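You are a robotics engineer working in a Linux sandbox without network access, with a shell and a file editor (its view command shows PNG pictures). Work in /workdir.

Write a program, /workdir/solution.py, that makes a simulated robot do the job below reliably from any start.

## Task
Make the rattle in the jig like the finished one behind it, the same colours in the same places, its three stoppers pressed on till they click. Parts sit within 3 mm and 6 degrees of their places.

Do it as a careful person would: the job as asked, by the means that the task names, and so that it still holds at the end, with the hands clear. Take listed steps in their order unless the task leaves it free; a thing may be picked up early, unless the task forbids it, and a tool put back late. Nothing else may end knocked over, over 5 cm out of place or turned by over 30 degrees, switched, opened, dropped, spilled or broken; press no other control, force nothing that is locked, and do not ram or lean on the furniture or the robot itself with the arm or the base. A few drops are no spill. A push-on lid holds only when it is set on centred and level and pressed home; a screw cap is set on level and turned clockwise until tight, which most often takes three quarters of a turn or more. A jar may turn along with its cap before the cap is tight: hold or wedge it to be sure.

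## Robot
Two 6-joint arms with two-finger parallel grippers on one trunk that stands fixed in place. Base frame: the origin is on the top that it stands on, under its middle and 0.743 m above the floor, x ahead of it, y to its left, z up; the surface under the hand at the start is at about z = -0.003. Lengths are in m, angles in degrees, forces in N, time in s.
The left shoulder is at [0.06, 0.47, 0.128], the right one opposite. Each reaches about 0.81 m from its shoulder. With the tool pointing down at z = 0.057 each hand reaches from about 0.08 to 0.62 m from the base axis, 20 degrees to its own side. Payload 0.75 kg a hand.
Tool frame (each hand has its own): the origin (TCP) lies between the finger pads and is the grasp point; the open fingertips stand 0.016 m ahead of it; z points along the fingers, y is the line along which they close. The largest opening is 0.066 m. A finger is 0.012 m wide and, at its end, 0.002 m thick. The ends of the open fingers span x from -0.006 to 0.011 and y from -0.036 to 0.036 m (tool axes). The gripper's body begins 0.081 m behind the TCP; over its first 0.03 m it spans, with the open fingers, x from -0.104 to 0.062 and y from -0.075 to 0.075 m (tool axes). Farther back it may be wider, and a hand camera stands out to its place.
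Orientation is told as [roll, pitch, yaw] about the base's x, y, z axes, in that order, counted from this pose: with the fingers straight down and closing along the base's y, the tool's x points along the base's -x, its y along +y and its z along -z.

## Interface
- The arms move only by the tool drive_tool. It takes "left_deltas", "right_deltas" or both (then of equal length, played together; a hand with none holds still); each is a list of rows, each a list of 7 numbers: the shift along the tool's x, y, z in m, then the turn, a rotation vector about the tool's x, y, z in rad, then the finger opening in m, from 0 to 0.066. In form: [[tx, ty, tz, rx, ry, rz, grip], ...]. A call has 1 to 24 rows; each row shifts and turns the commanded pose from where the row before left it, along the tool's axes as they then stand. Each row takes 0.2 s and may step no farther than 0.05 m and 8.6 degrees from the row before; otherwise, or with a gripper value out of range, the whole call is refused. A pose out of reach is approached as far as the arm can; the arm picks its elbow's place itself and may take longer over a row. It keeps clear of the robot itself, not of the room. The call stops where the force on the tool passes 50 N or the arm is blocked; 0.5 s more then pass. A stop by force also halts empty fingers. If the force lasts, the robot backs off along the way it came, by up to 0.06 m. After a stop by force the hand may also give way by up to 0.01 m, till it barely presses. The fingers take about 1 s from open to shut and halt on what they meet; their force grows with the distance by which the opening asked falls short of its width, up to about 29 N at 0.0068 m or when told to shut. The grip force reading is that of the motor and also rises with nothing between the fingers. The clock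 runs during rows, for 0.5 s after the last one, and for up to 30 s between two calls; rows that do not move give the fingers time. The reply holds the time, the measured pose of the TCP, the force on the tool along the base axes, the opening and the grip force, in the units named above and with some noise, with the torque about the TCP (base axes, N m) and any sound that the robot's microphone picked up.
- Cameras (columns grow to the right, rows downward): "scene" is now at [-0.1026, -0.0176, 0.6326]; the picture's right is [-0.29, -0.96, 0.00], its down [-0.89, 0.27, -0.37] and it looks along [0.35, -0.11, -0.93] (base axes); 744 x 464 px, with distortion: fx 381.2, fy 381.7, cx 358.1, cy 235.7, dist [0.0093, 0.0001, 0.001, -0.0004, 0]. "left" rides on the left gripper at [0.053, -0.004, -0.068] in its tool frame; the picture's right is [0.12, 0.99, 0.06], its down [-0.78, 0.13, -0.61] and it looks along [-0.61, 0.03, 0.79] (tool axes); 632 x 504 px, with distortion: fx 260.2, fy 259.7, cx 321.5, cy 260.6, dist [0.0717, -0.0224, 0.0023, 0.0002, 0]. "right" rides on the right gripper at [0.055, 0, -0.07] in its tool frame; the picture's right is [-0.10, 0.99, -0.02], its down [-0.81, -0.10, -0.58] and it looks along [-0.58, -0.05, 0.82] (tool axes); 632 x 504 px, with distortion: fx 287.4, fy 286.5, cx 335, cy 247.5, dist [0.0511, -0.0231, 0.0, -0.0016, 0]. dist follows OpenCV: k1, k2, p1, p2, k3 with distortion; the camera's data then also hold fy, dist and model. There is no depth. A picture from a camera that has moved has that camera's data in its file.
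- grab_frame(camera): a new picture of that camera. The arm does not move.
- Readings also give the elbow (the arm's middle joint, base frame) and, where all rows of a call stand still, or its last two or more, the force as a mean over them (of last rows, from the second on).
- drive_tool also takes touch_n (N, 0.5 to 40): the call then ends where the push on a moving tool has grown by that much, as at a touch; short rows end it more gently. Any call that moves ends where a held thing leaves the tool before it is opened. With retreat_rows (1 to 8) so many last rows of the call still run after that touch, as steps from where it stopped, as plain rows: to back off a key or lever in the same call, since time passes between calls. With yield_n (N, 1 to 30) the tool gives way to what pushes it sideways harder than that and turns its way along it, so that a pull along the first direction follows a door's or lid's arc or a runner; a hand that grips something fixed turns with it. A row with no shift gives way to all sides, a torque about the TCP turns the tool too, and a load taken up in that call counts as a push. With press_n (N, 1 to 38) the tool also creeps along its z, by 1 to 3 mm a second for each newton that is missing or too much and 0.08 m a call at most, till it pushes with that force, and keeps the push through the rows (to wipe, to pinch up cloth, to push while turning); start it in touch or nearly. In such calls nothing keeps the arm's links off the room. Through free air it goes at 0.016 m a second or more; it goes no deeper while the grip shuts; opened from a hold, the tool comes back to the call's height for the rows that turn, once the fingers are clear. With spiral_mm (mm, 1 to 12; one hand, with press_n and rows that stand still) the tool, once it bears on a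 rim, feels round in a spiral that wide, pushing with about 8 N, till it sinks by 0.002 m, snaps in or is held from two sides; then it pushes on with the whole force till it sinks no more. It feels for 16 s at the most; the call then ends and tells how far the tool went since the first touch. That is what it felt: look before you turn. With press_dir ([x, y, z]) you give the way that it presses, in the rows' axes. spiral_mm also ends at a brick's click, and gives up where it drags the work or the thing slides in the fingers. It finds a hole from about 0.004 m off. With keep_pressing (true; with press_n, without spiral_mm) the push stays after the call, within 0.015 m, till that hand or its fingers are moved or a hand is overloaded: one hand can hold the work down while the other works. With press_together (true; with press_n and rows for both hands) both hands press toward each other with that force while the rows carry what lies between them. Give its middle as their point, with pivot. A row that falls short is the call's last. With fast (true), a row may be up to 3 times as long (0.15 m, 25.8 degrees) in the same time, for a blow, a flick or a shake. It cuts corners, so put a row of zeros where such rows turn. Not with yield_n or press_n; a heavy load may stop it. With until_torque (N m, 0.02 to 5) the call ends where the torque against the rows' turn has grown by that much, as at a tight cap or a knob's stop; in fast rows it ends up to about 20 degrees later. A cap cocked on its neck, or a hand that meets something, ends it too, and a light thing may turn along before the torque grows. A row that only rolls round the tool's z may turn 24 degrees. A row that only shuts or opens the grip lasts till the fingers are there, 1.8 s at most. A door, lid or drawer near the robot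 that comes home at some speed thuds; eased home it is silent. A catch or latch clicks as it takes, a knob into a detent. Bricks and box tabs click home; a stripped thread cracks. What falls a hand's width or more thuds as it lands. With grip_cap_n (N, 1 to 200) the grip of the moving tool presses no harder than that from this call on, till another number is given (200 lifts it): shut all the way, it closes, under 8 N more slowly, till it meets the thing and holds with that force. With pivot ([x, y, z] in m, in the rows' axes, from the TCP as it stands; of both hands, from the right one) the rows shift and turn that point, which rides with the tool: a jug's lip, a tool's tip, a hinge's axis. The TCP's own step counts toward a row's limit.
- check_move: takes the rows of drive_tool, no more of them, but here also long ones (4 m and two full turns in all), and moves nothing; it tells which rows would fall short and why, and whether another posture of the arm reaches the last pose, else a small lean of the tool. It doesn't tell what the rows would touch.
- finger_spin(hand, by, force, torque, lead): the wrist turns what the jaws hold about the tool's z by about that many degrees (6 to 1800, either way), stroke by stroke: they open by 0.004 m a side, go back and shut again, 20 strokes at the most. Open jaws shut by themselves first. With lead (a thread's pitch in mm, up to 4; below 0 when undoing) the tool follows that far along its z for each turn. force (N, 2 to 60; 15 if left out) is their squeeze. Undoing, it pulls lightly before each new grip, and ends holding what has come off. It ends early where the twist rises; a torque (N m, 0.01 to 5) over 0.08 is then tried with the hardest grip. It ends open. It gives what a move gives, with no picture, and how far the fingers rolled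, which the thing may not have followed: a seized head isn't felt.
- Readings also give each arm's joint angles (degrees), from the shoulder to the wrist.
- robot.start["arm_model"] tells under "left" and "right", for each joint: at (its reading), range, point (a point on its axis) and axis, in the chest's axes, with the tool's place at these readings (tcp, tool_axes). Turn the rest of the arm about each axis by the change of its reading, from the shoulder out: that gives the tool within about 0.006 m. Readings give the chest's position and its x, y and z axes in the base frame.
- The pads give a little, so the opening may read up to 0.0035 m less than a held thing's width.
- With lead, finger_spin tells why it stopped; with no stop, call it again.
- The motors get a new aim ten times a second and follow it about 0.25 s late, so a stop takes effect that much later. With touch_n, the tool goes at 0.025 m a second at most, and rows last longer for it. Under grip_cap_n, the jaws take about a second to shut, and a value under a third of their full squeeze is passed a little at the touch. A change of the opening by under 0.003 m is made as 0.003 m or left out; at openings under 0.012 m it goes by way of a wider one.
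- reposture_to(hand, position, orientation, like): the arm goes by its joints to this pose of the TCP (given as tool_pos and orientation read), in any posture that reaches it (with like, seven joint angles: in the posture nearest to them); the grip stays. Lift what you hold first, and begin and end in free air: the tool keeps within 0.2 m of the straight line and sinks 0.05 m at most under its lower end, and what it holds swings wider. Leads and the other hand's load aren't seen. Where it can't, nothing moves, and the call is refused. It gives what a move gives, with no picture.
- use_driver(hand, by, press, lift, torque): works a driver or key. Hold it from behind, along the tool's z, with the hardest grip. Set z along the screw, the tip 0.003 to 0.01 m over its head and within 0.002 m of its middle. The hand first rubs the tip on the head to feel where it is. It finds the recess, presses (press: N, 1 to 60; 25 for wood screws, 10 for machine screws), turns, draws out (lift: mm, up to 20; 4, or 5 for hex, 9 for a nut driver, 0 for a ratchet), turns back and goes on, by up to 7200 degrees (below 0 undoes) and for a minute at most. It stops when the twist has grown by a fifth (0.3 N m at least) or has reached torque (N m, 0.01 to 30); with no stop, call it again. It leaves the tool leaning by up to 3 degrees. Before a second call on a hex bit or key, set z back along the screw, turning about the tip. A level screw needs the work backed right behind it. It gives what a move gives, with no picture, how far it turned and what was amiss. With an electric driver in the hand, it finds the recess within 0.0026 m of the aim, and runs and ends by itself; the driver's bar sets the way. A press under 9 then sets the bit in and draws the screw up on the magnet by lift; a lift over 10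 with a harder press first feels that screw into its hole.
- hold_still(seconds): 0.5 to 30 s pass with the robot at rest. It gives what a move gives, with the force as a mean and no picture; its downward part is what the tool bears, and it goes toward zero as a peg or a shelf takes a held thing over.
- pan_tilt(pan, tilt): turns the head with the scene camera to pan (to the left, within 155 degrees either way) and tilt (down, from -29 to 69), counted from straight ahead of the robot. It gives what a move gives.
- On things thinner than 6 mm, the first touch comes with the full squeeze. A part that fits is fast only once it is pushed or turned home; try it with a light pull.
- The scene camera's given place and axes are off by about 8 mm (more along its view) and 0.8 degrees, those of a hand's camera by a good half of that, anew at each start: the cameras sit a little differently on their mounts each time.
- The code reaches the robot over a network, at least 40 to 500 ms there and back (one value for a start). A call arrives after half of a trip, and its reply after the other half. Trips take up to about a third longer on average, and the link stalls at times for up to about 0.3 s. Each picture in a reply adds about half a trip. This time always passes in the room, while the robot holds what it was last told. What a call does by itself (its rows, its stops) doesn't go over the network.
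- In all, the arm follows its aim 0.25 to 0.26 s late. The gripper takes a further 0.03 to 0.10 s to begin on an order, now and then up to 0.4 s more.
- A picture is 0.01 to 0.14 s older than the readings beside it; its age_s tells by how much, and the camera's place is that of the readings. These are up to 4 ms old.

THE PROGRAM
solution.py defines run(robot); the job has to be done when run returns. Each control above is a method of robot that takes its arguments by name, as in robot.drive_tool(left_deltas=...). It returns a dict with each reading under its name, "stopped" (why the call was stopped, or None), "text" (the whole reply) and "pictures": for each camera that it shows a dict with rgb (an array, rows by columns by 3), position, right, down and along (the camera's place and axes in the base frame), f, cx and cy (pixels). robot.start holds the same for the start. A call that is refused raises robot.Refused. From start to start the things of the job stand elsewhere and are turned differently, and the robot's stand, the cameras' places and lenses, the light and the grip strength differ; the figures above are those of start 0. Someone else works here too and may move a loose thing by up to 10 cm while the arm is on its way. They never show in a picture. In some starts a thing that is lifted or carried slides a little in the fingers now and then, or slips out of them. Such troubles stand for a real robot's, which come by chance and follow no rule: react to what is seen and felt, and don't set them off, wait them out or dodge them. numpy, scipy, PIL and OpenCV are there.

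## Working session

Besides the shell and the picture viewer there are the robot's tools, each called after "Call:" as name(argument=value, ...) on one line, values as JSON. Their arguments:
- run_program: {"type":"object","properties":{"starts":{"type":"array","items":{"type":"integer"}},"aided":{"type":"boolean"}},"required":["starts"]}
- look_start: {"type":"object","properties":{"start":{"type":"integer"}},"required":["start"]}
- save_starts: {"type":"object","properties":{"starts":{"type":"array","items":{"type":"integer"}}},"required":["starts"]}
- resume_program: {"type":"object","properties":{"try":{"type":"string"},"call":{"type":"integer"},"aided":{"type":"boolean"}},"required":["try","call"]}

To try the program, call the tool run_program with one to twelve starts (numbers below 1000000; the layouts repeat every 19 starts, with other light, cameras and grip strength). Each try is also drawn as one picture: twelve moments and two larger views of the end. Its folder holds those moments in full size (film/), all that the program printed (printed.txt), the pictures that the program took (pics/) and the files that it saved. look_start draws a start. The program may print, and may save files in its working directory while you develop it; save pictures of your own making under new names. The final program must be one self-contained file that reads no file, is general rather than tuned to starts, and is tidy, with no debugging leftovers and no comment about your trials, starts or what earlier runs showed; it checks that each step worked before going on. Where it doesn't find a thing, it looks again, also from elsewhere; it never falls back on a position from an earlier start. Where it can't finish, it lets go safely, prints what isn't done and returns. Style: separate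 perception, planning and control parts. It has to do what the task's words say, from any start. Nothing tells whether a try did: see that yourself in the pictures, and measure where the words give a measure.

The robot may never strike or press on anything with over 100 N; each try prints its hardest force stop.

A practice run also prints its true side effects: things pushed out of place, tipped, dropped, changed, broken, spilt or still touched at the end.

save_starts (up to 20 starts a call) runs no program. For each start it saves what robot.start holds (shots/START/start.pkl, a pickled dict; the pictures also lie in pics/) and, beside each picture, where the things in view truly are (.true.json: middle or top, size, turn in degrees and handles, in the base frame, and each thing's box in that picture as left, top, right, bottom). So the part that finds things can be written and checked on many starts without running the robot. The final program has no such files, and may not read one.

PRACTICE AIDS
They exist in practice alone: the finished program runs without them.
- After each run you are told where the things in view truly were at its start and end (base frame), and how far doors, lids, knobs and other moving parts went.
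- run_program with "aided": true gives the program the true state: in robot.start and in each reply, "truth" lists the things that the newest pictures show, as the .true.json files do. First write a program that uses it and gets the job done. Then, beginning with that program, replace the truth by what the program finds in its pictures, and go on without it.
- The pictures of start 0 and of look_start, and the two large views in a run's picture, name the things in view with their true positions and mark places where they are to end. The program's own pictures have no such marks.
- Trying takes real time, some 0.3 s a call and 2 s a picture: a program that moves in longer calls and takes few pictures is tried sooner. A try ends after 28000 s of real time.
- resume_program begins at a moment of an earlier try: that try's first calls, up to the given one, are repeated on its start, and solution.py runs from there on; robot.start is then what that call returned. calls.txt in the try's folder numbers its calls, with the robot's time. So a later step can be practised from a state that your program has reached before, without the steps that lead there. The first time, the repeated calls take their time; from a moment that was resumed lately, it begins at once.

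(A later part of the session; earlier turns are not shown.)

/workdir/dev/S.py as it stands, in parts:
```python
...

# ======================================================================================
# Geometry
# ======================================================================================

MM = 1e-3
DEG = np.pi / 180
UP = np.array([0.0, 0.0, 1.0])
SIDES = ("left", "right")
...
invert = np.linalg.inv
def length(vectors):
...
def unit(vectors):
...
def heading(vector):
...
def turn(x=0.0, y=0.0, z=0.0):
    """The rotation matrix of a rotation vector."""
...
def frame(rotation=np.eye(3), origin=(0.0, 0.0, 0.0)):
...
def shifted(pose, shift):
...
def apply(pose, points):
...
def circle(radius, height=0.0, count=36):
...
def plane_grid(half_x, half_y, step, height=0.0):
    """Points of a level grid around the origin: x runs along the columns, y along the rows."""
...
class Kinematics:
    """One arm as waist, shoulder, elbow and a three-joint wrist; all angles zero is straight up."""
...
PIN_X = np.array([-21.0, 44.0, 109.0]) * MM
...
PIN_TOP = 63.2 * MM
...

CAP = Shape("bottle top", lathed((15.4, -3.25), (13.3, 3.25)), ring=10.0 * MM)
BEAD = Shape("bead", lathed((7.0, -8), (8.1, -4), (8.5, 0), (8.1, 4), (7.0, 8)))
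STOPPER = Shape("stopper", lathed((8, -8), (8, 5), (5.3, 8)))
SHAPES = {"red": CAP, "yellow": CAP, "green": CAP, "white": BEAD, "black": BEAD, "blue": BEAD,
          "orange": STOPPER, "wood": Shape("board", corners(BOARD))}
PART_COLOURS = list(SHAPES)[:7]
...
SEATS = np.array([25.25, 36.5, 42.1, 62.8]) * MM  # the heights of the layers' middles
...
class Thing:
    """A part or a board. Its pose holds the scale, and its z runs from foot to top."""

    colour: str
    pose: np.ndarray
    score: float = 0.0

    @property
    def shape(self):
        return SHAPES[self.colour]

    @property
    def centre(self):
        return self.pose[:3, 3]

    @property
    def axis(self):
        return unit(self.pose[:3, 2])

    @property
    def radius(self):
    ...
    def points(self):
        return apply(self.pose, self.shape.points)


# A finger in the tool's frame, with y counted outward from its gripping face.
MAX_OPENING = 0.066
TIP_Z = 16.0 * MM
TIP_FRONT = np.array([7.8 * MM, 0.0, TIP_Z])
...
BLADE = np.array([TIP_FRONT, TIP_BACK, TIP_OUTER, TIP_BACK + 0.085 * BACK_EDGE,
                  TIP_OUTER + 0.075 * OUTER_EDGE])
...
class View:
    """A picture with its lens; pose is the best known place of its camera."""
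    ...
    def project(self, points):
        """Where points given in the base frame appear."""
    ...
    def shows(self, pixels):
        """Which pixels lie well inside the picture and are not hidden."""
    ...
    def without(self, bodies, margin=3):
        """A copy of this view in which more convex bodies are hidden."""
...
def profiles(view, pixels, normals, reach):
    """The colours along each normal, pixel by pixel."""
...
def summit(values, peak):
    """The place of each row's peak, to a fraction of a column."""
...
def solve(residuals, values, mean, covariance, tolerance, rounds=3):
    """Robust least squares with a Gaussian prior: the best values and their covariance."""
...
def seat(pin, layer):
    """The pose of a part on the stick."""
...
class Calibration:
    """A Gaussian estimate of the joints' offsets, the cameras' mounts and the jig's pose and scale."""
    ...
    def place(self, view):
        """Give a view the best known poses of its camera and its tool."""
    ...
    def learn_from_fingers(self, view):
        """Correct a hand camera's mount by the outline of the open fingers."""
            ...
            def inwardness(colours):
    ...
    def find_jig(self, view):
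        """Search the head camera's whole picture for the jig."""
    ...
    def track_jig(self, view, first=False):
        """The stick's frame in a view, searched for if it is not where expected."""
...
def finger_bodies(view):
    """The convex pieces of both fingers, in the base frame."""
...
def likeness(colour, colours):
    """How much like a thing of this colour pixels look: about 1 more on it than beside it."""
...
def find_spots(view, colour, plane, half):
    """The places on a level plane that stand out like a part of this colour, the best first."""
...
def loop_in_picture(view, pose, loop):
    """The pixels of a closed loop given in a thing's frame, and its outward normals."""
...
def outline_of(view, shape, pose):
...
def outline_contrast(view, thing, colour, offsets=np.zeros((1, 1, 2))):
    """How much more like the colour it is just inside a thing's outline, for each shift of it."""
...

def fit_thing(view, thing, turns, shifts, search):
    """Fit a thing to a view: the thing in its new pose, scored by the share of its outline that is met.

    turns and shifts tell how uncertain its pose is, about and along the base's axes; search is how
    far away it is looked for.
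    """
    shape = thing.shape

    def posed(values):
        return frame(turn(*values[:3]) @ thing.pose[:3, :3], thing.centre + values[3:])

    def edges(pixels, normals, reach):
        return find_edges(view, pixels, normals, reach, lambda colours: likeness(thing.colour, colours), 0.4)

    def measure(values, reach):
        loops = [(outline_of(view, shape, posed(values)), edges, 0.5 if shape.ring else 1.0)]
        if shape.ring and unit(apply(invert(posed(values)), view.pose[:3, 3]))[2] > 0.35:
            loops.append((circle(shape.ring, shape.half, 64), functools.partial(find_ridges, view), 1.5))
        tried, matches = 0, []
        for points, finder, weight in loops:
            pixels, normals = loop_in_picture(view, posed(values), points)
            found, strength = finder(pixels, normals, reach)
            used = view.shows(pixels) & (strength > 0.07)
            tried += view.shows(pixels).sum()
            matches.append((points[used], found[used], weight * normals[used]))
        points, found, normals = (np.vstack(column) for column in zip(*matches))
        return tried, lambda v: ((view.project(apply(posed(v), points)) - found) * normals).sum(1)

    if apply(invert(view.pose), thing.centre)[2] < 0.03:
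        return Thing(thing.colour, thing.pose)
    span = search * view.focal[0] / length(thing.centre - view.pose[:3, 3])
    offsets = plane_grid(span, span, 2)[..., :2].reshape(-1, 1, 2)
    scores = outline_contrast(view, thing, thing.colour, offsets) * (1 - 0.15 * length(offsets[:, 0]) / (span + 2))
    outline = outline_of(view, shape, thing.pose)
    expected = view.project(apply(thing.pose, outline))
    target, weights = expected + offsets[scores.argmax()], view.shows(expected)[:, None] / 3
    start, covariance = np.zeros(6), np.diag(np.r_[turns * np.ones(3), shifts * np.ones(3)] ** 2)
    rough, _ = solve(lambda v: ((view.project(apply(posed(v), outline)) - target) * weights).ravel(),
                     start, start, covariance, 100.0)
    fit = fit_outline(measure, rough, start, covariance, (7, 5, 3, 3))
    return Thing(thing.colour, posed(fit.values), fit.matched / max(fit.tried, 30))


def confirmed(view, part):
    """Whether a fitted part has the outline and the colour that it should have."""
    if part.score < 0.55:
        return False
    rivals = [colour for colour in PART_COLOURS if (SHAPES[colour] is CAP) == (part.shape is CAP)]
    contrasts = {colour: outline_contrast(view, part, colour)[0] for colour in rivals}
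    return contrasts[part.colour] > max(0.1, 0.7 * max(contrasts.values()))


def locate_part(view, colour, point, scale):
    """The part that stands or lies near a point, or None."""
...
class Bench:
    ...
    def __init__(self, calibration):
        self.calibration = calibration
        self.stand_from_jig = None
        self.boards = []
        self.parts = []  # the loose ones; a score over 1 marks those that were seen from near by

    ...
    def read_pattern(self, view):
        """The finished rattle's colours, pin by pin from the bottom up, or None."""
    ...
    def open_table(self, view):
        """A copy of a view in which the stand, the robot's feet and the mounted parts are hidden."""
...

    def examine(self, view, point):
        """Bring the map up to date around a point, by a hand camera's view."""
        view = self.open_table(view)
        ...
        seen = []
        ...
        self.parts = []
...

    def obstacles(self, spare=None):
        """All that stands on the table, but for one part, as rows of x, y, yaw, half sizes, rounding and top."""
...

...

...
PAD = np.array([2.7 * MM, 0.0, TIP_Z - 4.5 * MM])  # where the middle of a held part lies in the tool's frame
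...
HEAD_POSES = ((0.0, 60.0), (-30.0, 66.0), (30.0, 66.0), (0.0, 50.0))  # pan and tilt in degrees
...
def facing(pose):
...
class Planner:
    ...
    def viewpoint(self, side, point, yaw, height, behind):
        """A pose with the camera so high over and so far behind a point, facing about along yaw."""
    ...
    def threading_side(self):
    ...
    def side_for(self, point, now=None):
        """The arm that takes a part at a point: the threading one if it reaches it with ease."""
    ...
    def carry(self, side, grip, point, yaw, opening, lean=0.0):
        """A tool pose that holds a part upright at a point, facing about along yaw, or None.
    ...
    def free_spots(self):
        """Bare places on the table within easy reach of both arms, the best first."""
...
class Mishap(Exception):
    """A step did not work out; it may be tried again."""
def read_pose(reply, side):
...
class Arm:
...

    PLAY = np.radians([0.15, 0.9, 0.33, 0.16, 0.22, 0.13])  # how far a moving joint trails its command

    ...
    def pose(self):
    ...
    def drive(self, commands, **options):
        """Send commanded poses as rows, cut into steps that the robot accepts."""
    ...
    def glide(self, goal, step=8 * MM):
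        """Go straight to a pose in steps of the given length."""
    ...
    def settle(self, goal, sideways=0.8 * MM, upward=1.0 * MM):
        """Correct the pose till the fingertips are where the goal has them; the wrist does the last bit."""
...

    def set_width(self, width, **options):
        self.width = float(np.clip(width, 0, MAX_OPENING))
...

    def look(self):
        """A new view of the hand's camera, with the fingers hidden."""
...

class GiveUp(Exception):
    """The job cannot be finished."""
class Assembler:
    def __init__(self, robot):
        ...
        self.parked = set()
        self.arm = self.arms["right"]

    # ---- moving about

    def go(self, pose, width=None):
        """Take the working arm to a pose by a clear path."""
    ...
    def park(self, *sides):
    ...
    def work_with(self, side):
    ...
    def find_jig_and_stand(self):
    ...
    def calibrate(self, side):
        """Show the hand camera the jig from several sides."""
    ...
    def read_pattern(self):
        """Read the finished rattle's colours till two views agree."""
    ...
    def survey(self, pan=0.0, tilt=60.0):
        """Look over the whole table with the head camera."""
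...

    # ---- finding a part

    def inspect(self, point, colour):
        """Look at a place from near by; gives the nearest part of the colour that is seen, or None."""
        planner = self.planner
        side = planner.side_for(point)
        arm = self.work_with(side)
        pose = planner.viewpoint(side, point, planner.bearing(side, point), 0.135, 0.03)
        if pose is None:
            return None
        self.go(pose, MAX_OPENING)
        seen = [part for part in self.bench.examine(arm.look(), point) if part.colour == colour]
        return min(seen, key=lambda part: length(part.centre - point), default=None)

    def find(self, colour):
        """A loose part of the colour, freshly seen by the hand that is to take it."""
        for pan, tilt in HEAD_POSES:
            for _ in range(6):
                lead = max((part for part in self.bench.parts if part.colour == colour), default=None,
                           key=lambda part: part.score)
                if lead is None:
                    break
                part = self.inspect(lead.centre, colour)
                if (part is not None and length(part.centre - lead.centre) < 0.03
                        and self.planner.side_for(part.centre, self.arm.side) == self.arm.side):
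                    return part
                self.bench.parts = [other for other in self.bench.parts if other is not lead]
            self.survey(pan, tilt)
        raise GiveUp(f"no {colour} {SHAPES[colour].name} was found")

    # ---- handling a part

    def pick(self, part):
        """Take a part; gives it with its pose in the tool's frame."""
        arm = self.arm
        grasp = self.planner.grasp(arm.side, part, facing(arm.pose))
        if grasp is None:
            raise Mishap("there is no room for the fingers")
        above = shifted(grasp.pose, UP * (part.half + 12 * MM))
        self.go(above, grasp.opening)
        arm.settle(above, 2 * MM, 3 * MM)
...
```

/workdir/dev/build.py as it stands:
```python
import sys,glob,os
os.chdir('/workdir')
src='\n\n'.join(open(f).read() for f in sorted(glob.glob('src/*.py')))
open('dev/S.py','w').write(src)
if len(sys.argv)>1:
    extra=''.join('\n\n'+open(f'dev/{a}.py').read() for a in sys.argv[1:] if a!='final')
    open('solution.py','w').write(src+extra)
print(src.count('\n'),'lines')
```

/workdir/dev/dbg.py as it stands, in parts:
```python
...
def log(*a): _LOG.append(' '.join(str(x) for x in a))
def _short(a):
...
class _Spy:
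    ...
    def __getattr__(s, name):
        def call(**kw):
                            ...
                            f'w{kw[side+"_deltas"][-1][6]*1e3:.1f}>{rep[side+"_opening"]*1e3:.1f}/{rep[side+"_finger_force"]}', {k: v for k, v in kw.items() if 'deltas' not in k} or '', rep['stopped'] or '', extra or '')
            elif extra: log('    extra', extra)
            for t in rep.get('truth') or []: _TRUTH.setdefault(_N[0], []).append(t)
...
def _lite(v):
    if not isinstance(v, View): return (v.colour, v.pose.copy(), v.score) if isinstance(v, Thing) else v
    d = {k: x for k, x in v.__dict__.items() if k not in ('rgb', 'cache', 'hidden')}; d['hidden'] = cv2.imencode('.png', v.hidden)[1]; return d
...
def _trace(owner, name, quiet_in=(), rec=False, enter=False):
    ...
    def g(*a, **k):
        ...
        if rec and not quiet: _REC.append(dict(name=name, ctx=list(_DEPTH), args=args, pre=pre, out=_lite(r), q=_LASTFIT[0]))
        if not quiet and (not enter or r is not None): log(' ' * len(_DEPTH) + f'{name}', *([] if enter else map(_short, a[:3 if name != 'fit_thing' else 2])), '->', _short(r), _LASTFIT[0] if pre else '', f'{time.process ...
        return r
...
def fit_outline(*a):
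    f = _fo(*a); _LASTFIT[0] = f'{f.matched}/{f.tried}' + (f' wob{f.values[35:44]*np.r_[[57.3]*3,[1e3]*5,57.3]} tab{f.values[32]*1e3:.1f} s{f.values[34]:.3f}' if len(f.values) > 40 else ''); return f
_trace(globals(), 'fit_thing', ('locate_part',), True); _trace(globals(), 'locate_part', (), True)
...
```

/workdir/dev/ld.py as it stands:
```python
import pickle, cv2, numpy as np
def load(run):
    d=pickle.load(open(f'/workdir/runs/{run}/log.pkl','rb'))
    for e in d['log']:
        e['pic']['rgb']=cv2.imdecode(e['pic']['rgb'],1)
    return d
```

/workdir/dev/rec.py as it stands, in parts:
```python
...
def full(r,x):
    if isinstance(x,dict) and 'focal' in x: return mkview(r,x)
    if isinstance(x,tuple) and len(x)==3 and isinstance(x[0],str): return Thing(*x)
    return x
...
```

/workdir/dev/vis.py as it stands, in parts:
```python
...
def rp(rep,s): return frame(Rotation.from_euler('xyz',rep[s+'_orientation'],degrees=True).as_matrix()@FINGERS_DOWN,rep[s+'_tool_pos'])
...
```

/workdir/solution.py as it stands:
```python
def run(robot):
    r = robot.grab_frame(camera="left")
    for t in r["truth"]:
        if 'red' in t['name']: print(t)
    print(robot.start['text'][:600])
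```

View /workdir/dev/v.png

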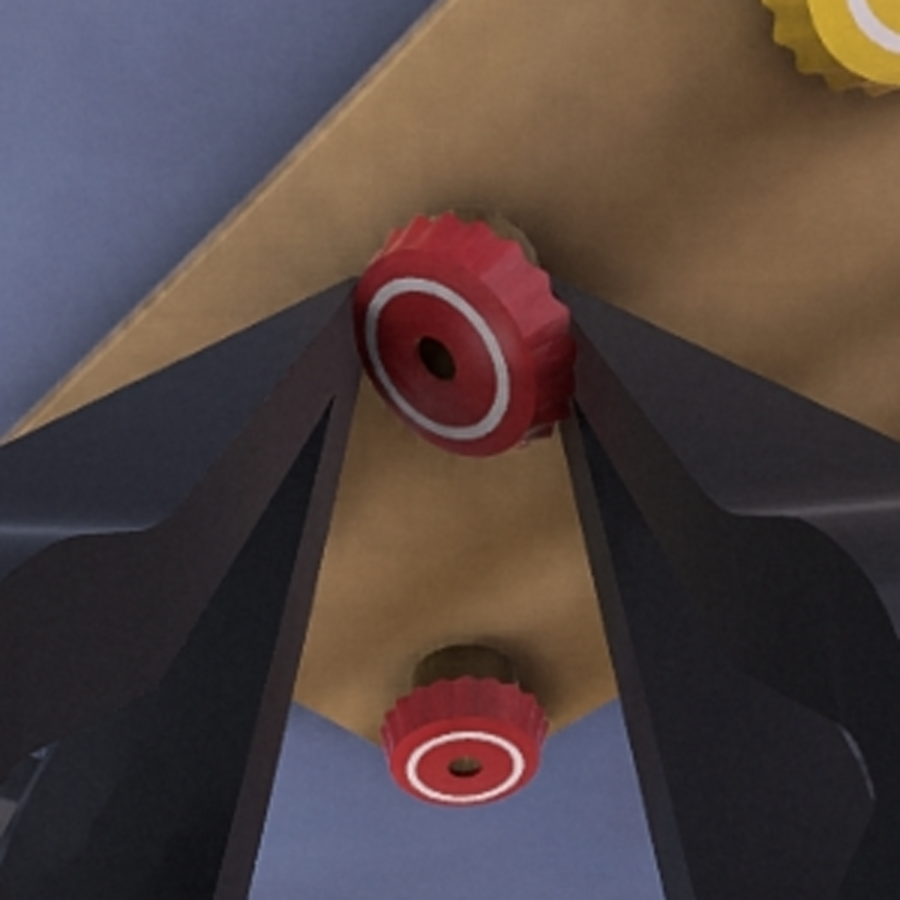

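```bash
cd /workdir
cat dev/t9.py | head -50; cd dev; python3 fits.py 9:3 150 400 loc; grep -c . ../runs/009_start3/calls.txt
```

```text
from vis import *
from ld import *
import time,json
np.set_printoptions(linewidth=200,suppress=True,precision=3)
for run in ['007_start3','007_start19','007_start4','007_start14']:
    d=load(run); st=pickle.load(open(f'../shots/{run.split("start")[1]}/start.pkl','rb'))
    kin={s:Kinematics(st['arm_model'][s],st['chest position']) for s in SIDES}
    cal=Calibration(kin,{s:invert(rp(st,s))@View(s,st['pictures'][s]).nominal for s in SIDES}); b=Bench(cal)
    sv=View('scene',d['log'][0]['pic']); cal.place(sv); t=time.time(); print(run,cal.find_jig(sv),b.find_stand(sv),b.stand_from_jig[:2,3],time.time()-t)
    for i in range(1,22):
        e=d['log'][i]; side='right'
        v=View(side,e['pic']); v.opening=e['rep'][side+'_opening']; cal.place(v)
        if i==1: cal.learn_from_fingers(v)
        v=v.without(finger_bodies(v)); r=cal.track_jig(v,i==1)
        if r is None: print('lost',i)
        if i<4: print(b.find_stand(v),b.stand_from_jig[:2,3],b.read_pattern(v))
    cal.place(sv); t=time.time(); print(b.find_boards(sv),[(x.centre,x.score) for x in b.boards],time.time()-t,cal.scale); b.spot_parts(sv); print(time.time()-t,Planner(b).free_spots()[0])
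for n in range(38):
    st=pickle.load(open(f'../shots/{n}/start.pkl','rb'))
    kin={s:Kinematics(st['arm_model'][s],st['chest position']) for s in SIDES}
    cal=Calibration(kin,{s:invert(rp(st,s))@View(s,st['pictures'][s]).nominal for s in SIDES}); b=Bench(cal); P=Planner(b)
    sv=View('scene',st['pictures']['scene']); cal.place(sv); j=cal.find_jig(sv); s=j and b.find_stand(sv)
    print(n,j,s and (b.stand_from_jig[:2,3],b.find_boards(sv),P.free_spots()[0][:2],[P.route(k,rp(st,k),P.parking(k),.066) is not None for k in SIDES]))
204
```

```bash
cd /workdir/dev && cat > t10.py <<'E'
from vis import *
from ld import *
import S,json,pickle
np.set_printoptions(linewidth=200,suppress=True,precision=1)
# dataset of calibrated views + truth
data=[]
for run in ['007_start3','007_start19','007_start4','007_start14']:
    n=run.split("start")[1]
    d=load(run); st=pickle.load(open(f'../shots/{n}/start.pkl','rb'))
    kin={s:Kinematics(st['arm_model'][s],st['chest position']) for s in SIDES}
    cal=Calibration(kin,{s:invert(rp(st,s))@View(s,st['pictures'][s]).nominal for s in SIDES})
    sv=View('scene',d['log'][0]['pic']); cal.place(sv); cal.find_jig(sv)
    vs=[]
    print(run,len(d['log']),[e.get('tag') for e in d['log']][:60],d['log'][1].keys())
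    break
E
python3 t10.py; cat ld.py
```

```text
007_start3 32 [None, None, None, None, None, None, None, None, None, None, None, None, None, None, None, None, None, None, None, None, None, None, None, None, None, None, None, None, None, None, None, None] dict_keys(['cam', 'pic', 'rep', 'cp', 'cR'])
import pickle, cv2, numpy as np
def load(run):
    d=pickle.load(open(f'/workdir/runs/{run}/log.pkl','rb'))
    for e in d['log']:
        e['pic']['rgb']=cv2.imdecode(e['pic']['rgb'],1)
    return d
```

View /workdir/dev/v.png

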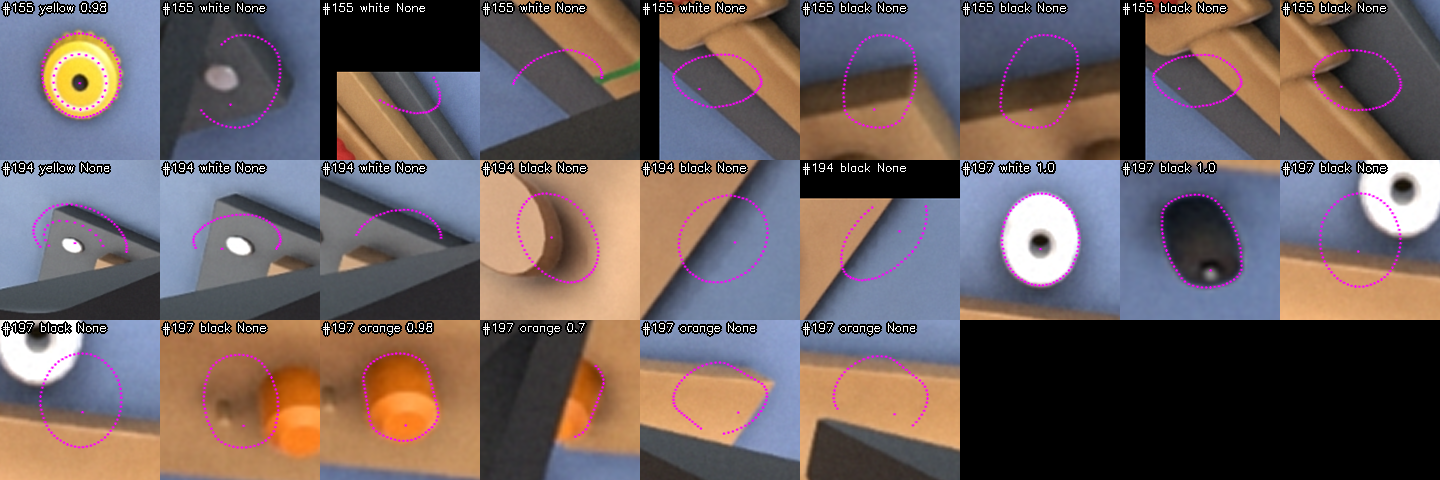

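```bash
cd /workdir/dev && cat > t10.py <<'E'
from vis import *
from ld import *
import S,json,pickle,sys
from scipy.optimize import least_squares
np.set_printoptions(linewidth=200,suppress=True,precision=2)
G=float(sys.argv[1])
def find_edges(view, pixels, normals, reach, inwardness, any_step=0.0):
    colours = profiles(view, pixels, normals, reach + 3)
    level, logs = (uniform_filter1d(values, 3, 1) for values in (inwardness(colours), np.log(colours + 30)))
    drop = level[:, 1:-5] - level[:, 5:-1] + any_step * length(logs[:, 2:-4] - logs[:, 4:-2])
    best = (drop * np.exp(-0.35 * np.linspace(-1, 1, 2 * reach + 1) ** 2)).argmax(1)
    rows = np.arange(len(best)); colours=255*(colours/255)**G
    slope = length(colours[:, 2:] - colours[:, :-2])
    peak = best + 1 + slope[rows[:, None], best[:, None] + [1, 2, 3]].argmax(1)
    return pixels + normals * (summit(slope, peak) - reach - 2)[:, None], drop[rows, best]
S.find_edges=find_edges
for run in ['007_start3','007_start19','007_start4','007_start14']:
    n=run.split("start")[1]
    d=load(run); st=pickle.load(open(f'../shots/{n}/start.pkl','rb'))
    T=json.load(open(f'../shots/{n}/pics/000_scene.true.json'))['things']
    kin={s:Kinematics(st['arm_model'][s],st['chest position']) for s in SIDES}
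    cal=Calibration(kin,{s:invert(rp(st,s))@View(s,st['pictures'][s]).nominal for s in SIDES})
    sv=View('scene',d['log'][0]['pic']); cal.place(sv); cal.find_jig(sv)
    vs=[]
    for i in range(1,32):
        e=d['log'][i]; side=e['cam']
        if side!='right': continue
        v=View(side,e['pic']); v.opening=e['rep'][side+'_opening']; cal.place(v)
        if i==1: cal.learn_from_fingers(v)
        v=v.without(finger_bodies(v)); vs.append(v)
        if i<22: cal.track_jig(v,i==1)
    for v in vs: cal.place(v)
    s=cal.scale; print(run,'s %.4f table %.1f'%(s,cal.table*1e3),'mount',cal.state[21:24]*1e3,'true table',min(t['foot_top_z'][0] for t in T),[t['size'][0] for t in T if 'board' in t['name']])
    for t in T:
        col='orange' if t['name']=='stopper' else t['name'].split()[0]
        if col not in PART_COLOURS: continue
        fits=[]
        for v in vs:
            c=np.array(t['centre'])
            if not v.shows(v.project(c+circle(.02))).all() or length(c-v.pose[:3,3])>.26: continue
            p=fit_thing(v,Thing(col,frame(np.eye(3)*s,c)),1e-3,.02,.008)
            if p.score>.85: fits.append((v.pose[:3,3],p.centre))
        if len(fits)<3: continue
        A=sum(np.eye(3)-np.outer(unit(c-e),unit(c-e)) for e,c in fits); b=sum((np.eye(3)-np.outer(unit(c-e),unit(c-e)))@e for e,c in fits)
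        x=np.linalg.solve(A,b); D=np.array([length(x-e) for e,c in fits]); r=np.array([length(c-e) for e,c in fits])
        px=SHAPES[col].radius*s*287
        print(' ',col,len(fits),'z-true %.1f'%((x[2]-t['centre'][2])*1e3),'h/s %.1f'%((x[2]-cal.table)/s*1e3),'dist %.0f'%(D.mean()*1e3),'size ratio %.3f'%np.median(D/r),'swell px %.2f +- %.2f'%(np.median(px/r-px/D),np.std(px/r-px/D)))
E
python3 t10.py 1 > /tmp/a.txt & python3 t10.py 2.2 > /tmp/b.txt; wait; cat /tmp/a.txt /tmp/b.txt
```

```text
007_start3 s 0.9729 table -0.2 mount [-0.84 -0.04  0.72] true table -0.002 [0.175, 0.175]
  orange 5 z-true 3.2 h/s 8.7 dist 207 size ratio 0.981 swell px -0.21 +- 0.06
  orange 3 z-true 7.2 h/s 25.1 dist 171 size ratio 0.947 swell px -0.78 +- 0.22
007_start19 s 1.0081 table -4.3 mount [ -1.19   2.34 -10.78] true table -0.003 [0.182, 0.182]
  black 12 z-true -0.2 h/s 9.0 dist 217 size ratio 1.011 swell px 0.11 +- 0.08
  orange 14 z-true -2.3 h/s 18.8 dist 235 size ratio 0.987 swell px -0.14 +- 0.07
  orange 3 z-true -8.3 h/s 12.9 dist 187 size ratio 1.026 swell px 0.35 +- 0.32
007_start4 s 0.9465 table -7.4 mount [-5.    2.42 -7.18] true table -0.01 [0.171, 0.171]
  orange 5 z-true 1.0 h/s 18.3 dist 214 size ratio 0.986 swell px -0.14 +- 0.07
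007_start14 s 1.0226 table -1.4 mount [ 1.74 -0.2  -1.81] true table -0.002 [0.184, 0.184]
  orange 5 z-true 1.1 h/s 8.3 dist 199 size ratio 0.998 swell px -0.03 +- 0.09
007_start3 s 0.9734 table 0.5 mount [-0.86  0.05  0.42] true table -0.002 [0.175, 0.175]
  orange 4 z-true 3.5 h/s 8.3 dist 208 size ratio 0.986 swell px -0.16 +- 0.06
007_start19 s 1.0093 table -3.8 mount [ -1.21   2.54 -11.25] true table -0.003 [0.182, 0.182]
  black 11 z-true -0.3 h/s 8.4 dist 222 size ratio 1.053 swell px 0.59 +- 0.04
  orange 11 z-true -1.4 h/s 19.2 dist 238 size ratio 0.989 swell px -0.14 +- 0.12
007_start4 s 0.9517 table -7.9 mount [-4.67  1.68 -8.34] true table -0.01 [0.171, 0.171]
  orange 3 z-true 2.1 h/s 20.0 dist 206 size ratio 0.973 swell px -0.27 +- 0.05
007_start14 s 1.0224 table -0.9 mount [ 1.73 -0.13 -2.13] true table -0.002 [0.184, 0.184]
```

```bash
cd /workdir && python3 - <<'E'
import re
def sub(f,a,b,n=1):
    s=open('src/'+f).read(); assert s.count(a)>=1,(f,a); open('src/'+f,'w').write(s.replace(a,b) if n==0 else s.replace(a,b,n))
open('dev/ed.py','w').write('''def sub(f,a,b):
    import glob
    p=glob.glob(f'/workdir/src/{f}*')[0]; s=open(p).read(); assert s.count(a)==1,(f,a,s.count(a)); open(p,'w').write(s.replace(a,b))
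def between(f,a,b,new):
    """replace from the start of a up to the start of b (None: end of file)"""
    import glob
    p=glob.glob(f'/workdir/src/{f}*')[0]; s=open(p).read(); assert s.count(a)==1,(f,a,s.count(a)); i=s.index(a); j=len(s) if b is None else s.index(b,i+1); open(p,'w').write(s[:i]+new+s[j:])
''')
E
cd dev && python3 - <<'E'
from ed import *
sub('20','ring=10.0 * MM','ring=9.85 * MM')
sub('20','''    """A part or a board. Its pose holds the scale, and its z runs from foot to top."""

    colour: str
    pose: np.ndarray
    score: float = 0.0
''','''    """A part or a board. Its pose holds the scale, and its z runs from foot to top."""

    colour: str
    pose: np.ndarray
    score: float = 0.0
    spread: np.ndarray = field(default_factory=lambda: np.zeros((3, 3)))  # the covariance of its place
''')
sub('20','''        return apply(self.pose, self.shape.points)
''','''        return apply(self.pose, self.shape.points)

    def seen_in(self, pose):
        """The same thing in another frame, in which the present one has this pose."""
        return Thing(self.colour, pose @ self.pose, self.score, pose[:3, :3] @ self.spread @ pose[:3, :3].T)
''')
between('34','def fit_thing','def confirmed','''def fit_thing(view, thing, turns, shifts, search):
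    """Fit a thing to a view: the thing in its new pose, scored by the share of its outline that is met.

    turns and shifts tell by how much it may have moved, about and along the base's axes; search is
    how far away it is looked for. Blur and glare swell an outline, so that is fitted as well.
    """
    shape = thing.shape

    def posed(values):
        return frame(turn(*values[:3]) @ thing.pose[:3, :3], thing.centre + values[3:6])

    def edges(pixels, normals, reach):
        return find_edges(view, pixels, normals, reach, lambda colours: likeness(thing.colour, colours), 0.4)

    def measure(values, reach):
        loops = [(outline_of(view, shape, posed(values)), edges, 0.5 if shape.ring else 1.0, 1)]
        if shape.ring and unit(apply(invert(posed(values)), view.pose[:3, 3]))[2] > 0.35:
            loops.append((circle(shape.ring, shape.half, 64), functools.partial(find_ridges, view), 1.5, 0))
        tried, matches = 0, []
        for points, finder, weight, swelling in loops:
            pixels, normals = loop_in_picture(view, posed(values), points)
            found, strength = finder(pixels + swelling * values[6] * normals, normals, reach)
            used = view.shows(pixels) & (strength > 0.07)
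            tried += view.shows(pixels).sum()
            matches.append((points[used], found[used], weight * normals[used], np.full(used.sum(), weight * swelling)))
        points, found, normals, swelling = (np.concatenate(column) for column in zip(*matches))
        return tried, lambda v: ((view.project(apply(posed(v), points)) - found) * normals).sum(1) + swelling * v[6]

    if apply(invert(view.pose), thing.centre)[2] < 0.03:
        return Thing(thing.colour, thing.pose)
    span = search * view.focal[0] / length(thing.centre - view.pose[:3, 3])
    offsets = plane_grid(span, span, 2)[..., :2].reshape(-1, 1, 2)
    scores = outline_contrast(view, thing, thing.colour, offsets) * (1 - 0.15 * length(offsets[:, 0]) / (span + 2))
    outline = outline_of(view, shape, thing.pose)
    expected = view.project(apply(thing.pose, outline))
    target, weights = expected + offsets[scores.argmax()], view.shows(expected)[:, None] / 3
    start = np.r_[np.zeros(6), 0.5 * (thing.colour == "white")]
    covariance = np.diag(np.r_[turns * np.ones(3), shifts * np.ones(3), 0.4 + start[6]] ** 2)
    covariance[3:6, 3:6] += thing.spread
    rough, _ = solve(lambda v: ((view.project(apply(posed(v), outline)) - target) * weights).ravel(),
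                     start, start, covariance, 100.0)
    fit = fit_outline(measure, rough, start, covariance, (7, 5, 3, 3))
    return Thing(thing.colour, posed(fit.values), fit.matched / max(fit.tried, 30), fit.covariance[3:6, 3:6])


''')
between('36','    def examine','    def obstacles','''    def examine(self, views, point):
        """Bring the map up to date around a point by two views from near by; gives the parts seen in both."""
        views = [self.open_table(view) for view in views]
        for number, board in enumerate(self.boards):
            if length(board.centre - point) < 0.16:
                found = fit_thing(views[0], board, [1e-4, 1e-4, 3 * DEG], [0.01, 0.01, 2 * MM], 20 * MM)
                self.boards[number] = found if found.score > 0.6 else board
        plane = frame(origin=[*point[:2], self.calibration.table + 14 * MM])
        seen = []
        for colour, (first, second) in itertools.product(PART_COLOURS, (views, views[::-1])):
            for score, spot in find_spots(first, colour, plane, (0.15, 0.15))[:4]:
                known = any(part.colour == colour and length((part.centre - spot)[:2]) < 12 * MM for part in seen)
                part = locate_part(first, colour, spot, self.calibration.scale) if score > 0.12 and not known else None
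                if part is not None:
                    again = fit_thing(second, part, np.radians([1.5, 1.5, 10]), 0.7 * MM, 12 * MM)
                    part = again if confirmed(second, again) else part
                    part.score += SEEN_TWICE if part is again else SEEN_ONCE
                    seen.append(part)
        unseen = [part for part in self.parts if length(part.centre - point) > 0.1 or not any(
            view.shows(view.project(part.centre + circle(part.radius + 5 * MM))).all() for view in views)]
        self.parts = []
        for part in sorted(seen, key=lambda part: -part.score) + unseen:
            if all(length(part.centre - other.centre) > 13 * MM for other in self.parts):
                self.parts.append(part)
        return [part for part in self.parts if part in seen and part.score > SEEN_TWICE]

''')
sub('36','''self.parts = []  # the loose ones; a score over 1 marks those that were seen from near by''','''self.parts = []  # the loose ones, and spots that may be some''')
sub('36','''# ======================================================================================


def name_colour''','''# ======================================================================================

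SEEN_ONCE, SEEN_TWICE, JUST_HANDLED = 1, 2, 4  # added to the score of a part on the map


def name_colour''')
sub('50','[0.15, 0.9, 0.33, 0.16, 0.22, 0.13]','[0.12, 1.0, 0.3, 0.1, 0.12, 0.1]')
between('50','    def set_width','    def look','''    def set_width(self, width, squeeze=200):
        """Move the fingers and wait till they are there or have met something."""
        self.width = float(np.clip(width, 0, MAX_OPENING))
        for _ in range(6):
            before = self.opening
            self.drive([self.command] * 3, grip_cap_n=squeeze)
            if min(abs(self.opening - before), abs(self.opening - self.width)) < 1 * MM:
                break

    def rise(self, height=0.03):
        self.glide(shifted(self.pose, UP * height))

    def press(self, force, rows=15):
        self.drive([self.command] * rows, press_n=force)
        self.command, self.lag = read_pose(self.reply, self.side), np.zeros(6)

''')
sub('50','''    @property
    def joints(self):''','''    @property
    def gripping(self):
        return self.opening > self.width + 2 * MM

    @property
    def joints(self):''')
sub('60','''        self.arm = self.arms["right"]
''','''        self.arm = self.arms["right"]
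        self.held = None  # the part in the working hand, in the tool's frame
''')
between('60','    # ---- finding a part',None,'''    # ---- finding a part

    def inspect(self, point, colour):
        """Look at a place from two sides; gives the nearest part of the colour that is seen, or None."""
        planner, views = self.planner, []
        arm = self.work_with(planner.side_for(point))
        bearing = planner.bearing(arm.side, point)
        for aside in (0.04, -0.04):
            pose = planner.viewpoint(arm.side, point + turn(z=bearing) @ [0, aside, 0], bearing, 0.135, 0.02)
            if pose is None:
                return None
            self.go(pose, MAX_OPENING)
            views.append(arm.look())
        seen = [part for part in self.bench.examine(views, point) if part.colour == colour]
        return min(seen, key=lambda part: length(part.centre - point), default=None)

    def find(self, colour):
        """A loose part of the colour, freshly seen by the hand that is to take it."""
        for pan, tilt in HEAD_POSES:
            for _ in range(6):
                lead = max((part for part in self.bench.parts if part.colour == colour), default=None,
                           key=lambda part: part.score)
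                if lead is None:
                    break
                part = self.inspect(lead.centre, colour)
                if (part is not None and length(part.centre - lead.centre) < 0.03
                        and self.planner.side_for(part.centre, self.arm.side) == self.arm.side):
                    return part
                self.bench.parts = [other for other in self.bench.parts if other is not lead]
            self.survey(pan, tilt)
        raise GiveUp(f"no {colour} {SHAPES[colour].name} was found")

    # ---- handling a part

    def sight(self, part, search):
        """The part as the working hand sees it now."""
        view = self.arm.look()
        part = fit_thing(view, part, np.radians([1.5, 1.5, 8]), 0.7 * MM, search)
        if not confirmed(view, part):
            raise Mishap("the part is no longer where it was")
        return part

    def pick(self, part):
        arm = self.arm
        grasp = self.planner.grasp(arm.side, part, facing(arm.pose))
        if grasp is None:
            raise Mishap("there is no room for the fingers")
        above = shifted(grasp.pose, UP * (part.half + 14 * MM))
        self.go(above, grasp.opening)
        near = self.sight(part, 8 * MM)
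        pose = shifted(grasp.pose, near.centre - part.centre)
        arm.settle(shifted(pose, UP * (part.half + 7 * MM)), 1 * MM, 2 * MM)
        pose = shifted(pose, -UP * 3.5 * MM * (part.shape is CAP))
        arm.glide(pose, 4 * MM)
        arm.settle(pose, 1.5 * MM, 7 * MM if part.shape is CAP else 1.5 * MM)
        near = self.sight(near, 4 * MM)
        arm.set_width(2 * part.radius - 7 * MM, SQUEEZE[part.shape])
        if not arm.gripping:
            raise Mishap("the fingers missed the part")
        self.held = near.seen_in(invert(arm.pose))
        self.held.pose[1, 3] = 0
        self.bench.parts.remove(part)
        arm.rise()
        self.check_held()

    def check_held(self):
        """See how the held part sits in the fingers; gives the view with that part hidden."""
        view = self.arm.look()
        part = fit_thing(view, self.held.seen_in(view.tool), 4 * DEG, 0.7 * MM, 6 * MM)
        if not self.arm.gripping or not confirmed(view, part):
            raise Mishap("the part does not sit in the fingers")
        self.held = part.seen_in(invert(view.tool))
        return view.without([part.points])

    def let_go(self):
        self.arm.set_width(2 * self.held.radius + 12 * MM)
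        self.held = None
        self.arm.rise()

    def set_down(self):
        """Stand the held part on a bare place that both arms reach."""
        arm, held = self.arm, self.held
        for spot in self.planner.free_spots():
            pose = self.planner.carry(arm.side, held.pose, spot + UP * held.half, self.planner.bearing(arm.side, spot),
                                      2 * held.radius + 12 * MM, 22 * DEG)
            if pose is not None:
                break
        else:
            raise Mishap("there is no room to set the part down")
        lowest = min(apply(pose, held.points)[:, 2].min(), apply(pose, BLADE)[:, 2].min())
        pose = shifted(pose, UP * (spot[2] - lowest))
        self.go(shifted(pose, UP * 0.015))
        arm.glide(pose, 5 * MM)
        self.bench.parts.append(Thing(held.colour, arm.pose @ held.pose, JUST_HANDLED))
        self.let_go()

    def recover(self, colour):
        """After a mishap: free the hand, rise, and look over the table again."""
        arm = self.arm
        under_hand = [*apply(arm.pose, PAD)[:2], self.calibration.table + 10 * MM]
        if self.held is not None and arm.gripping:
            arm.rise()
            self.set_down()
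        else:
            self.held = None
            arm.set_width(max(arm.width, 2 * SHAPES[colour].radius + 12 * MM))
            arm.rise()
            self.survey()
            self.bench.parts.append(Thing(colour, frame(origin=under_hand), JUST_HANDLED))

    # ---- at the jig

    def find_stick(self, view):
        stick = self.calibration.track_jig(view)
        if stick is None:
            raise Mishap("the jig is not in view")
        return stick

    def aim(self, pin):
        """The tool's pose in which the mouth of the held part's hole meets the pin's tip, by a new view."""
        tip = apply(self.find_stick(self.check_held()), [PIN_X[pin], 0, PIN_TOP])
        mouth = self.held.centre + self.held.axis * self.held.half * (1 if self.held.shape is CAP else -1)
        return frame(self.arm.pose[:3, :3], tip) @ frame(origin=-mouth)

    def thread(self, pin):
        """Bring the held part over a pin and down on it."""
        arm, jig, shape = self.arm, self.calibration.jig(), self.held.shape
        point = apply(jig, [PIN_X[pin], 10 * MM, PIN_TOP]) + UP * 0.024
        self.go(self.planner.carry(arm.side, self.held.pose, point, heading(jig[:, 1]), 2 * self.held.radius + 12 * MM))
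        goal = self.aim(pin)
        for _ in range(4):
            arm.glide(shifted(goal, UP * 11 * MM))
            arm.settle(shifted(goal, UP * 3 * MM), 1.5 * MM, 1.5 * MM)
            goal = self.aim(pin)
            arm.settle(shifted(goal, UP * 3 * MM), 0.6 * MM, 2 * MM)
            arm.glide(shifted(goal, -UP * 10 * MM), 2 * MM)
            goal = self.aim(pin)
            if (goal - arm.pose)[2, 3] > (3 if shape is STOPPER else 5) * MM:
                break
        else:
            raise Mishap("the part does not go on the pin")
        if shape is STOPPER:
            arm.press(36)
            self.aim(pin)
        self.let_go()

    def seated(self, colour, pin):
        """Whether the next place on a pin holds a part of this colour."""
        view = self.arm.look()
        place = self.find_stick(view) @ seat(pin, self.calibration.filled[pin])
        part = fit_thing(view, Thing(colour, place), 3 * DEG, [0.7 * MM, 0.7 * MM, 4 * MM], 5 * MM)
        return confirmed(view, part) and length(part.centre - place[:3, 3]) < 5 * MM

    def mount(self, colour, pin):
        for _ in range(10):
            try:
                self.pick(self.find(colour))
                if self.arm.side == self.planner.threading_side() and self.held.axis[2] < -np.cos(15 * DEG):
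                    self.thread(pin)
                    if self.seated(colour, pin):
                        self.calibration.filled[pin] += 1
                        return
                else:
                    self.set_down()
            except Mishap:
                self.recover(colour)
        raise GiveUp(f"the {colour} {SHAPES[colour].name} could not be put on pin {pin + 1}")

    def prepare(self):
        self.find_jig_and_stand()
        threading = self.planner.threading_side()
        for side in sorted(SIDES, key=lambda side: side != threading):
            self.calibrate(side)

    def assemble(self):
        self.prepare()
        pattern = self.read_pattern()
        self.survey()
        for layer, pin in itertools.product(range(4), range(3)):
            self.mount(pattern[pin][layer], pin)
        self.park(*SIDES)


def run(robot):
    Assembler(robot).assemble()
''')
sub('60','''class GiveUp''','''SQUEEZE = {CAP: 12, BEAD: 20, STOPPER: 200}  # newtons at the most


class GiveUp''')
E
cat > exp2.py <<'E'
def _assemble(self):
    self.find_jig_and_stand()
    self.calibrate(self.planner.threading_side())
    self.survey()
    SEATS[1] = 30 * MM
    self.calibration.filled = [1, 1, 1]
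    for pin, c in enumerate(('white', 'black', 'blue')): self.mount(c, pin)
    self.calibration.filled = [3, 3, 3]
    for pin in range(3):
        self.pick(self.find('orange')); self.thread(pin); print(self.seated('orange', pin)); self.calibration.filled[pin] = 4
    self.park(*SIDES)
Assembler.assemble = _assemble
E
python3 - <<'E'
s=open('/workdir/dev/dbg.py').read()
s=s.replace("""            elif extra: log('    extra', extra)""","""                if 'press_n' in kw: log('      TEXT', [l for l in rep['text'].split('\\n') if not l.startswith(known)])
            elif extra: log('    extra', extra)""")
s=s.replace("""if len(f.values) > 40 else '')""","""if len(f.values) > 40 else f' sw{f.values[6]:.2f}')""").replace("_LASTFIT[0] if pre else ''","_LASTFIT[0] if rec else ''")
s=s.replace("return (v.colour, v.pose.copy(), v.score) if","return (v.colour, v.pose.copy(), v.score, v.spread) if")
s=s.replace("        if not quiet and (not enter","        if name == 'check_held': log('      held', _short(a[0].held))\n        if name == 'aim': log('      aim-pose', (r - a[0].arm.pose)[:3, 3] * 1e3)\n        if not quiet and not (name == 'locate_part' and r is None) and (not enter")
open('/workdir/dev/dbg.py','w').write(s)
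s=open('/workdir/dev/rec.py').read().replace("len(x)==3 and","len(x) in (3,4) and"); open('/workdir/dev/rec.py','w').write(s)
E
cd .. && python3 dev/build.py dbg exp2 && python3 -m pyflakes solution.py 2>/dev/null | head
```

```text
1514 lines
```

Call:
run_program(starts=[3,14,7], aided=true)

```text
start 3: the program ran to its end; ended at 241 s after 161 calls; force stops 0; side effects: rattle is still touched; rattle stop2 is still touched; picture: runs/012_start3/film.png
truly, at the start (base frame, m): red bottle top middle [0.245, 0.157, 0.022], turned 65.0 degrees; white bead middle [0.251, -0.415, 0.005], turned -178.0 degrees; yellow bottle top middle [0.305, 0.221, 0.022], turned -107.0 degrees; green bottle top middle [0.243, 0.218, 0.022], turned 91.0 degrees; black bead middle [0.402, -0.295, 0.005], turned 116.0 degrees; red bottle top middle [0.241, 0.277, 0.022], turned 84.0 degrees; yellow bottle top middle [0.301, 0.282, 0.022], turned 117.0 degrees; blue bead middle [0.413, -0.473, 0.005], turned -2.0 degrees; green bottle top middle [0.309, 0.162, 0.022], turned -88.0 degrees; stopper middle [0.334, -0.244, 0.005], turned 46.0 degrees; stopper middle [0.345, -0.358, 0.017], turned -154.0 degrees; stopper middle [0.364, -0.455, 0.017], turned -165.0 degrees; finished rattle middle [0.503, -0.055, 0.106], turned -84.0 degrees; rattle stick middle [0.273, -0.077, 0.033], turned -84.0 degrees; bottle top board middle [0.275, 0.219, 0.01], turned -87.0 degrees; bead board middle [0.322, -0.376, 0.006], turned -83.0 degrees
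truly, at the end (base frame, m): red bottle top middle [0.245, 0.157, 0.022], turned 65.0 degrees; white bead middle [0.272, -0.056, 0.027], turned -176.0 degrees; yellow bottle top middle [0.305, 0.221, 0.022], turned -107.0 degrees; green bottle top middle [0.243, 0.218, 0.022], turned 91.0 degrees; black bead middle [0.279, -0.12, 0.027], turned 119.0 degrees; red bottle top middle [0.241, 0.277, 0.022], turned 84.0 degrees; yellow bottle top middle [0.301, 0.282, 0.022], turned 117.0 degrees; blue bead middle [0.284, -0.182, 0.026], turned 12.0 degrees; green bottle top middle [0.309, 0.162, 0.022], turned -88.0 degrees; stopper middle [0.334, -0.244, 0.005], turned 46.0 degrees; stopper middle [0.273, -0.057, 0.059], turned 127.0 degrees; stopper middle [0.279, -0.12, 0.059], turned -129.0 degrees; rattle stick middle [0.274, -0.076, 0.033], turned -84.0 degrees; finished rattle middle [0.503, -0.055, 0.106], turned -84.0 degrees; bead board middle [0.322, -0.376, 0.006], turned -83.0 degrees; bottle top board middle [0.275, 0.219, 0.01], turned -87.0 degrees
True
#161 thread/aim/check_held Mishap('the part does not sit in the fingers')
P])
                                ~~~~~~~~~~~~~~~^^
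  File "solution.py", line 1565, in g
    try: r = f(*a, **k)
             ~^^^^^^^^^
  File "solution.py", line 1400, in check_held
    raise Mishap("the part does not sit in the fingers")
<run_path>.Mishap: the part does not sit in the fingers

calls 161 cpu 16 filled [4, 3, 3]

start 14: the program ran to its end; ended at 186 s after 125 calls; force stops 0; side effects: rattle is still touched; rattle stop2 is still touched; picture: runs/012_start14/film.png
truly, at the start (base frame, m): red bottle top middle [0.344, 0.183, 0.023], turned 79.0 degrees; white bead middle [0.297, -0.365, 0.018], turned -53.0 degrees; yellow bottle top middle [0.345, 0.31, 0.023], turned 98.0 degrees; green bottle top middle [0.276, 0.185, 0.023], turned 76.0 degrees; black bead middle [0.354, -0.471, 0.006], turned 63.0 degrees; red bottle top middle [0.278, 0.249, 0.023], turned -86.0 degrees; yellow bottle top middle [0.278, 0.313, 0.023], turned -101.0 degrees; blue bead middle [0.402, -0.347, 0.006], turned 8.0 degrees; green bottle top middle [0.342, 0.248, 0.023], turned -68.0 degrees; stopper middle [0.259, -0.255, 0.006], turned -21.0 degrees; stopper middle [0.265, -0.336, 0.018], turned 34.0 degrees; stopper middle [0.293, -0.434, 0.018], turned -53.0 degrees; finished rattle middle [0.516, -0.059, 0.107], turned -86.0 degrees; bottle top board middle [0.31, 0.248, 0.011], turned -91.0 degrees; rattle stick middle [0.286, -0.074, 0.036], turned -86.0 degrees; bead board middle [0.247, -0.366, 0.007], turned -76.0 degrees
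truly, at the end (base frame, m): red bottle top middle [0.344, 0.183, 0.023], turned 79.0 degrees; white bead middle [0.286, -0.052, 0.029], turned -50.0 degrees; yellow bottle top middle [0.345, 0.31, 0.023], turned 98.0 degrees; green bottle top middle [0.276, 0.185, 0.023], turned 76.0 degrees; black bead middle [0.291, -0.119, 0.029], turned 65.0 degrees; red bottle top middle [0.278, 0.249, 0.023], turned -86.0 degrees; yellow bottle top middle [0.278, 0.313, 0.023], turned -101.0 degrees; blue bead middle [0.294, -0.186, 0.029], turned 9.0 degrees; green bottle top middle [0.342, 0.248, 0.023], turned -68.0 degrees; stopper middle [0.259, -0.255, 0.006], turned -21.0 degrees; stopper middle [0.265, -0.336, 0.018], turned 34.0 degrees; stopper middle [0.286, -0.052, 0.064], turned -132.0 degrees; rattle stick middle [0.287, -0.073, 0.036], turned -86.0 degrees; finished rattle middle [0.516, -0.059, 0.107], turned -86.0 degrees; bottle top board middle [0.31, 0.248, 0.011], turned -91.0 degrees; bead board middle [0.247, -0.366, 0.007], turned -76.0 degrees
#125 thread/aim/check_held Mishap('the part does not sit in the fingers')
P])
                                ~~~~~~~~~~~~~~~^^
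  File "solution.py", line 1565, in g
    try: r = f(*a, **k)
             ~^^^^^^^^^
  File "solution.py", line 1400, in check_held
    raise Mishap("the part does not sit in the fingers")
<run_path>.Mishap: the part does not sit in the fingers

calls 125 cpu 12 filled [3, 3, 3]

start 7: the program ran to its end; ended at 217 s after 140 calls; force stops 0; side effects: rattle is still touched; rattle stop0 is still touched; picture: runs/012_start7/film.png
truly, at the start (base frame, m): red bottle top middle [0.112, 0.239, 0.024], turned -113.0 degrees; white bead middle [0.35, -0.125, 0.006], turned -59.0 degrees; yellow bottle top middle [0.156, 0.364, 0.024], turned -113.0 degrees; green bottle top middle [0.135, 0.301, 0.024], turned 58.0 degrees; black bead middle [0.217, -0.254, 0.006], turned 167.0 degrees; red bottle top middle [0.221, 0.341, 0.024], turned 66.0 degrees; yellow bottle top middle [0.199, 0.276, 0.024], turned 85.0 degrees; blue bead middle [0.393, -0.095, 0.006], turned -44.0 degrees; green bottle top middle [0.178, 0.215, 0.024], turned 71.0 degrees; stopper middle [0.384, -0.193, 0.019], turned -33.0 degrees; stopper middle [0.446, -0.312, 0.019], turned 91.0 degrees; stopper middle [0.363, -0.436, 0.006], turned 112.0 degrees; bead board middle [0.385, -0.287, 0.007], turned -63.0 degrees; bottle top board middle [0.167, 0.289, 0.011], turned -109.0 degrees
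truly, at the end (base frame, m): red bottle top middle [0.112, 0.239, 0.024], turned -113.0 degrees; white bead middle [0.275, 0.01, 0.029], turned 129.0 degrees; yellow bottle top middle [0.156, 0.364, 0.024], turned -113.0 degrees; green bottle top middle [0.135, 0.301, 0.024], turned 58.0 degrees; black bead middle [0.28, -0.06, 0.029], turned 120.0 degrees; red bottle top middle [0.221, 0.341, 0.024], turned 66.0 degrees; yellow bottle top middle [0.199, 0.276, 0.024], turned 85.0 degrees; blue bead middle [0.287, -0.129, 0.029], turned -124.0 degrees; green bottle top middle [0.178, 0.215, 0.024], turned 71.0 degrees; stopper middle [0.274, 0.009, 0.065], turned -125.0 degrees; rattle stick middle [0.276, -0.012, 0.037], turned -85.0 degrees; finished rattle middle [0.505, 0.008, 0.106], turned -85.0 degrees; bottle top board middle [0.167, 0.289, 0.011], turned -109.0 degrees; bead board middle [0.385, -0.287, 0.007], turned -63.0 degrees
#140 thread/aim/check_held Mishap('the part does not sit in the fingers')
P])
                                ~~~~~~~~~~~~~~~^^
  File "solution.py", line 1565, in g
    try: r = f(*a, **k)
             ~^^^^^^^^^
  File "solution.py", line 1400, in check_held
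    raise Mishap("the part does not sit in the fingers")
<run_path>.Mishap: the part does not sit in the fingers

calls 140 cpu 15 filled [3, 3, 3]
```

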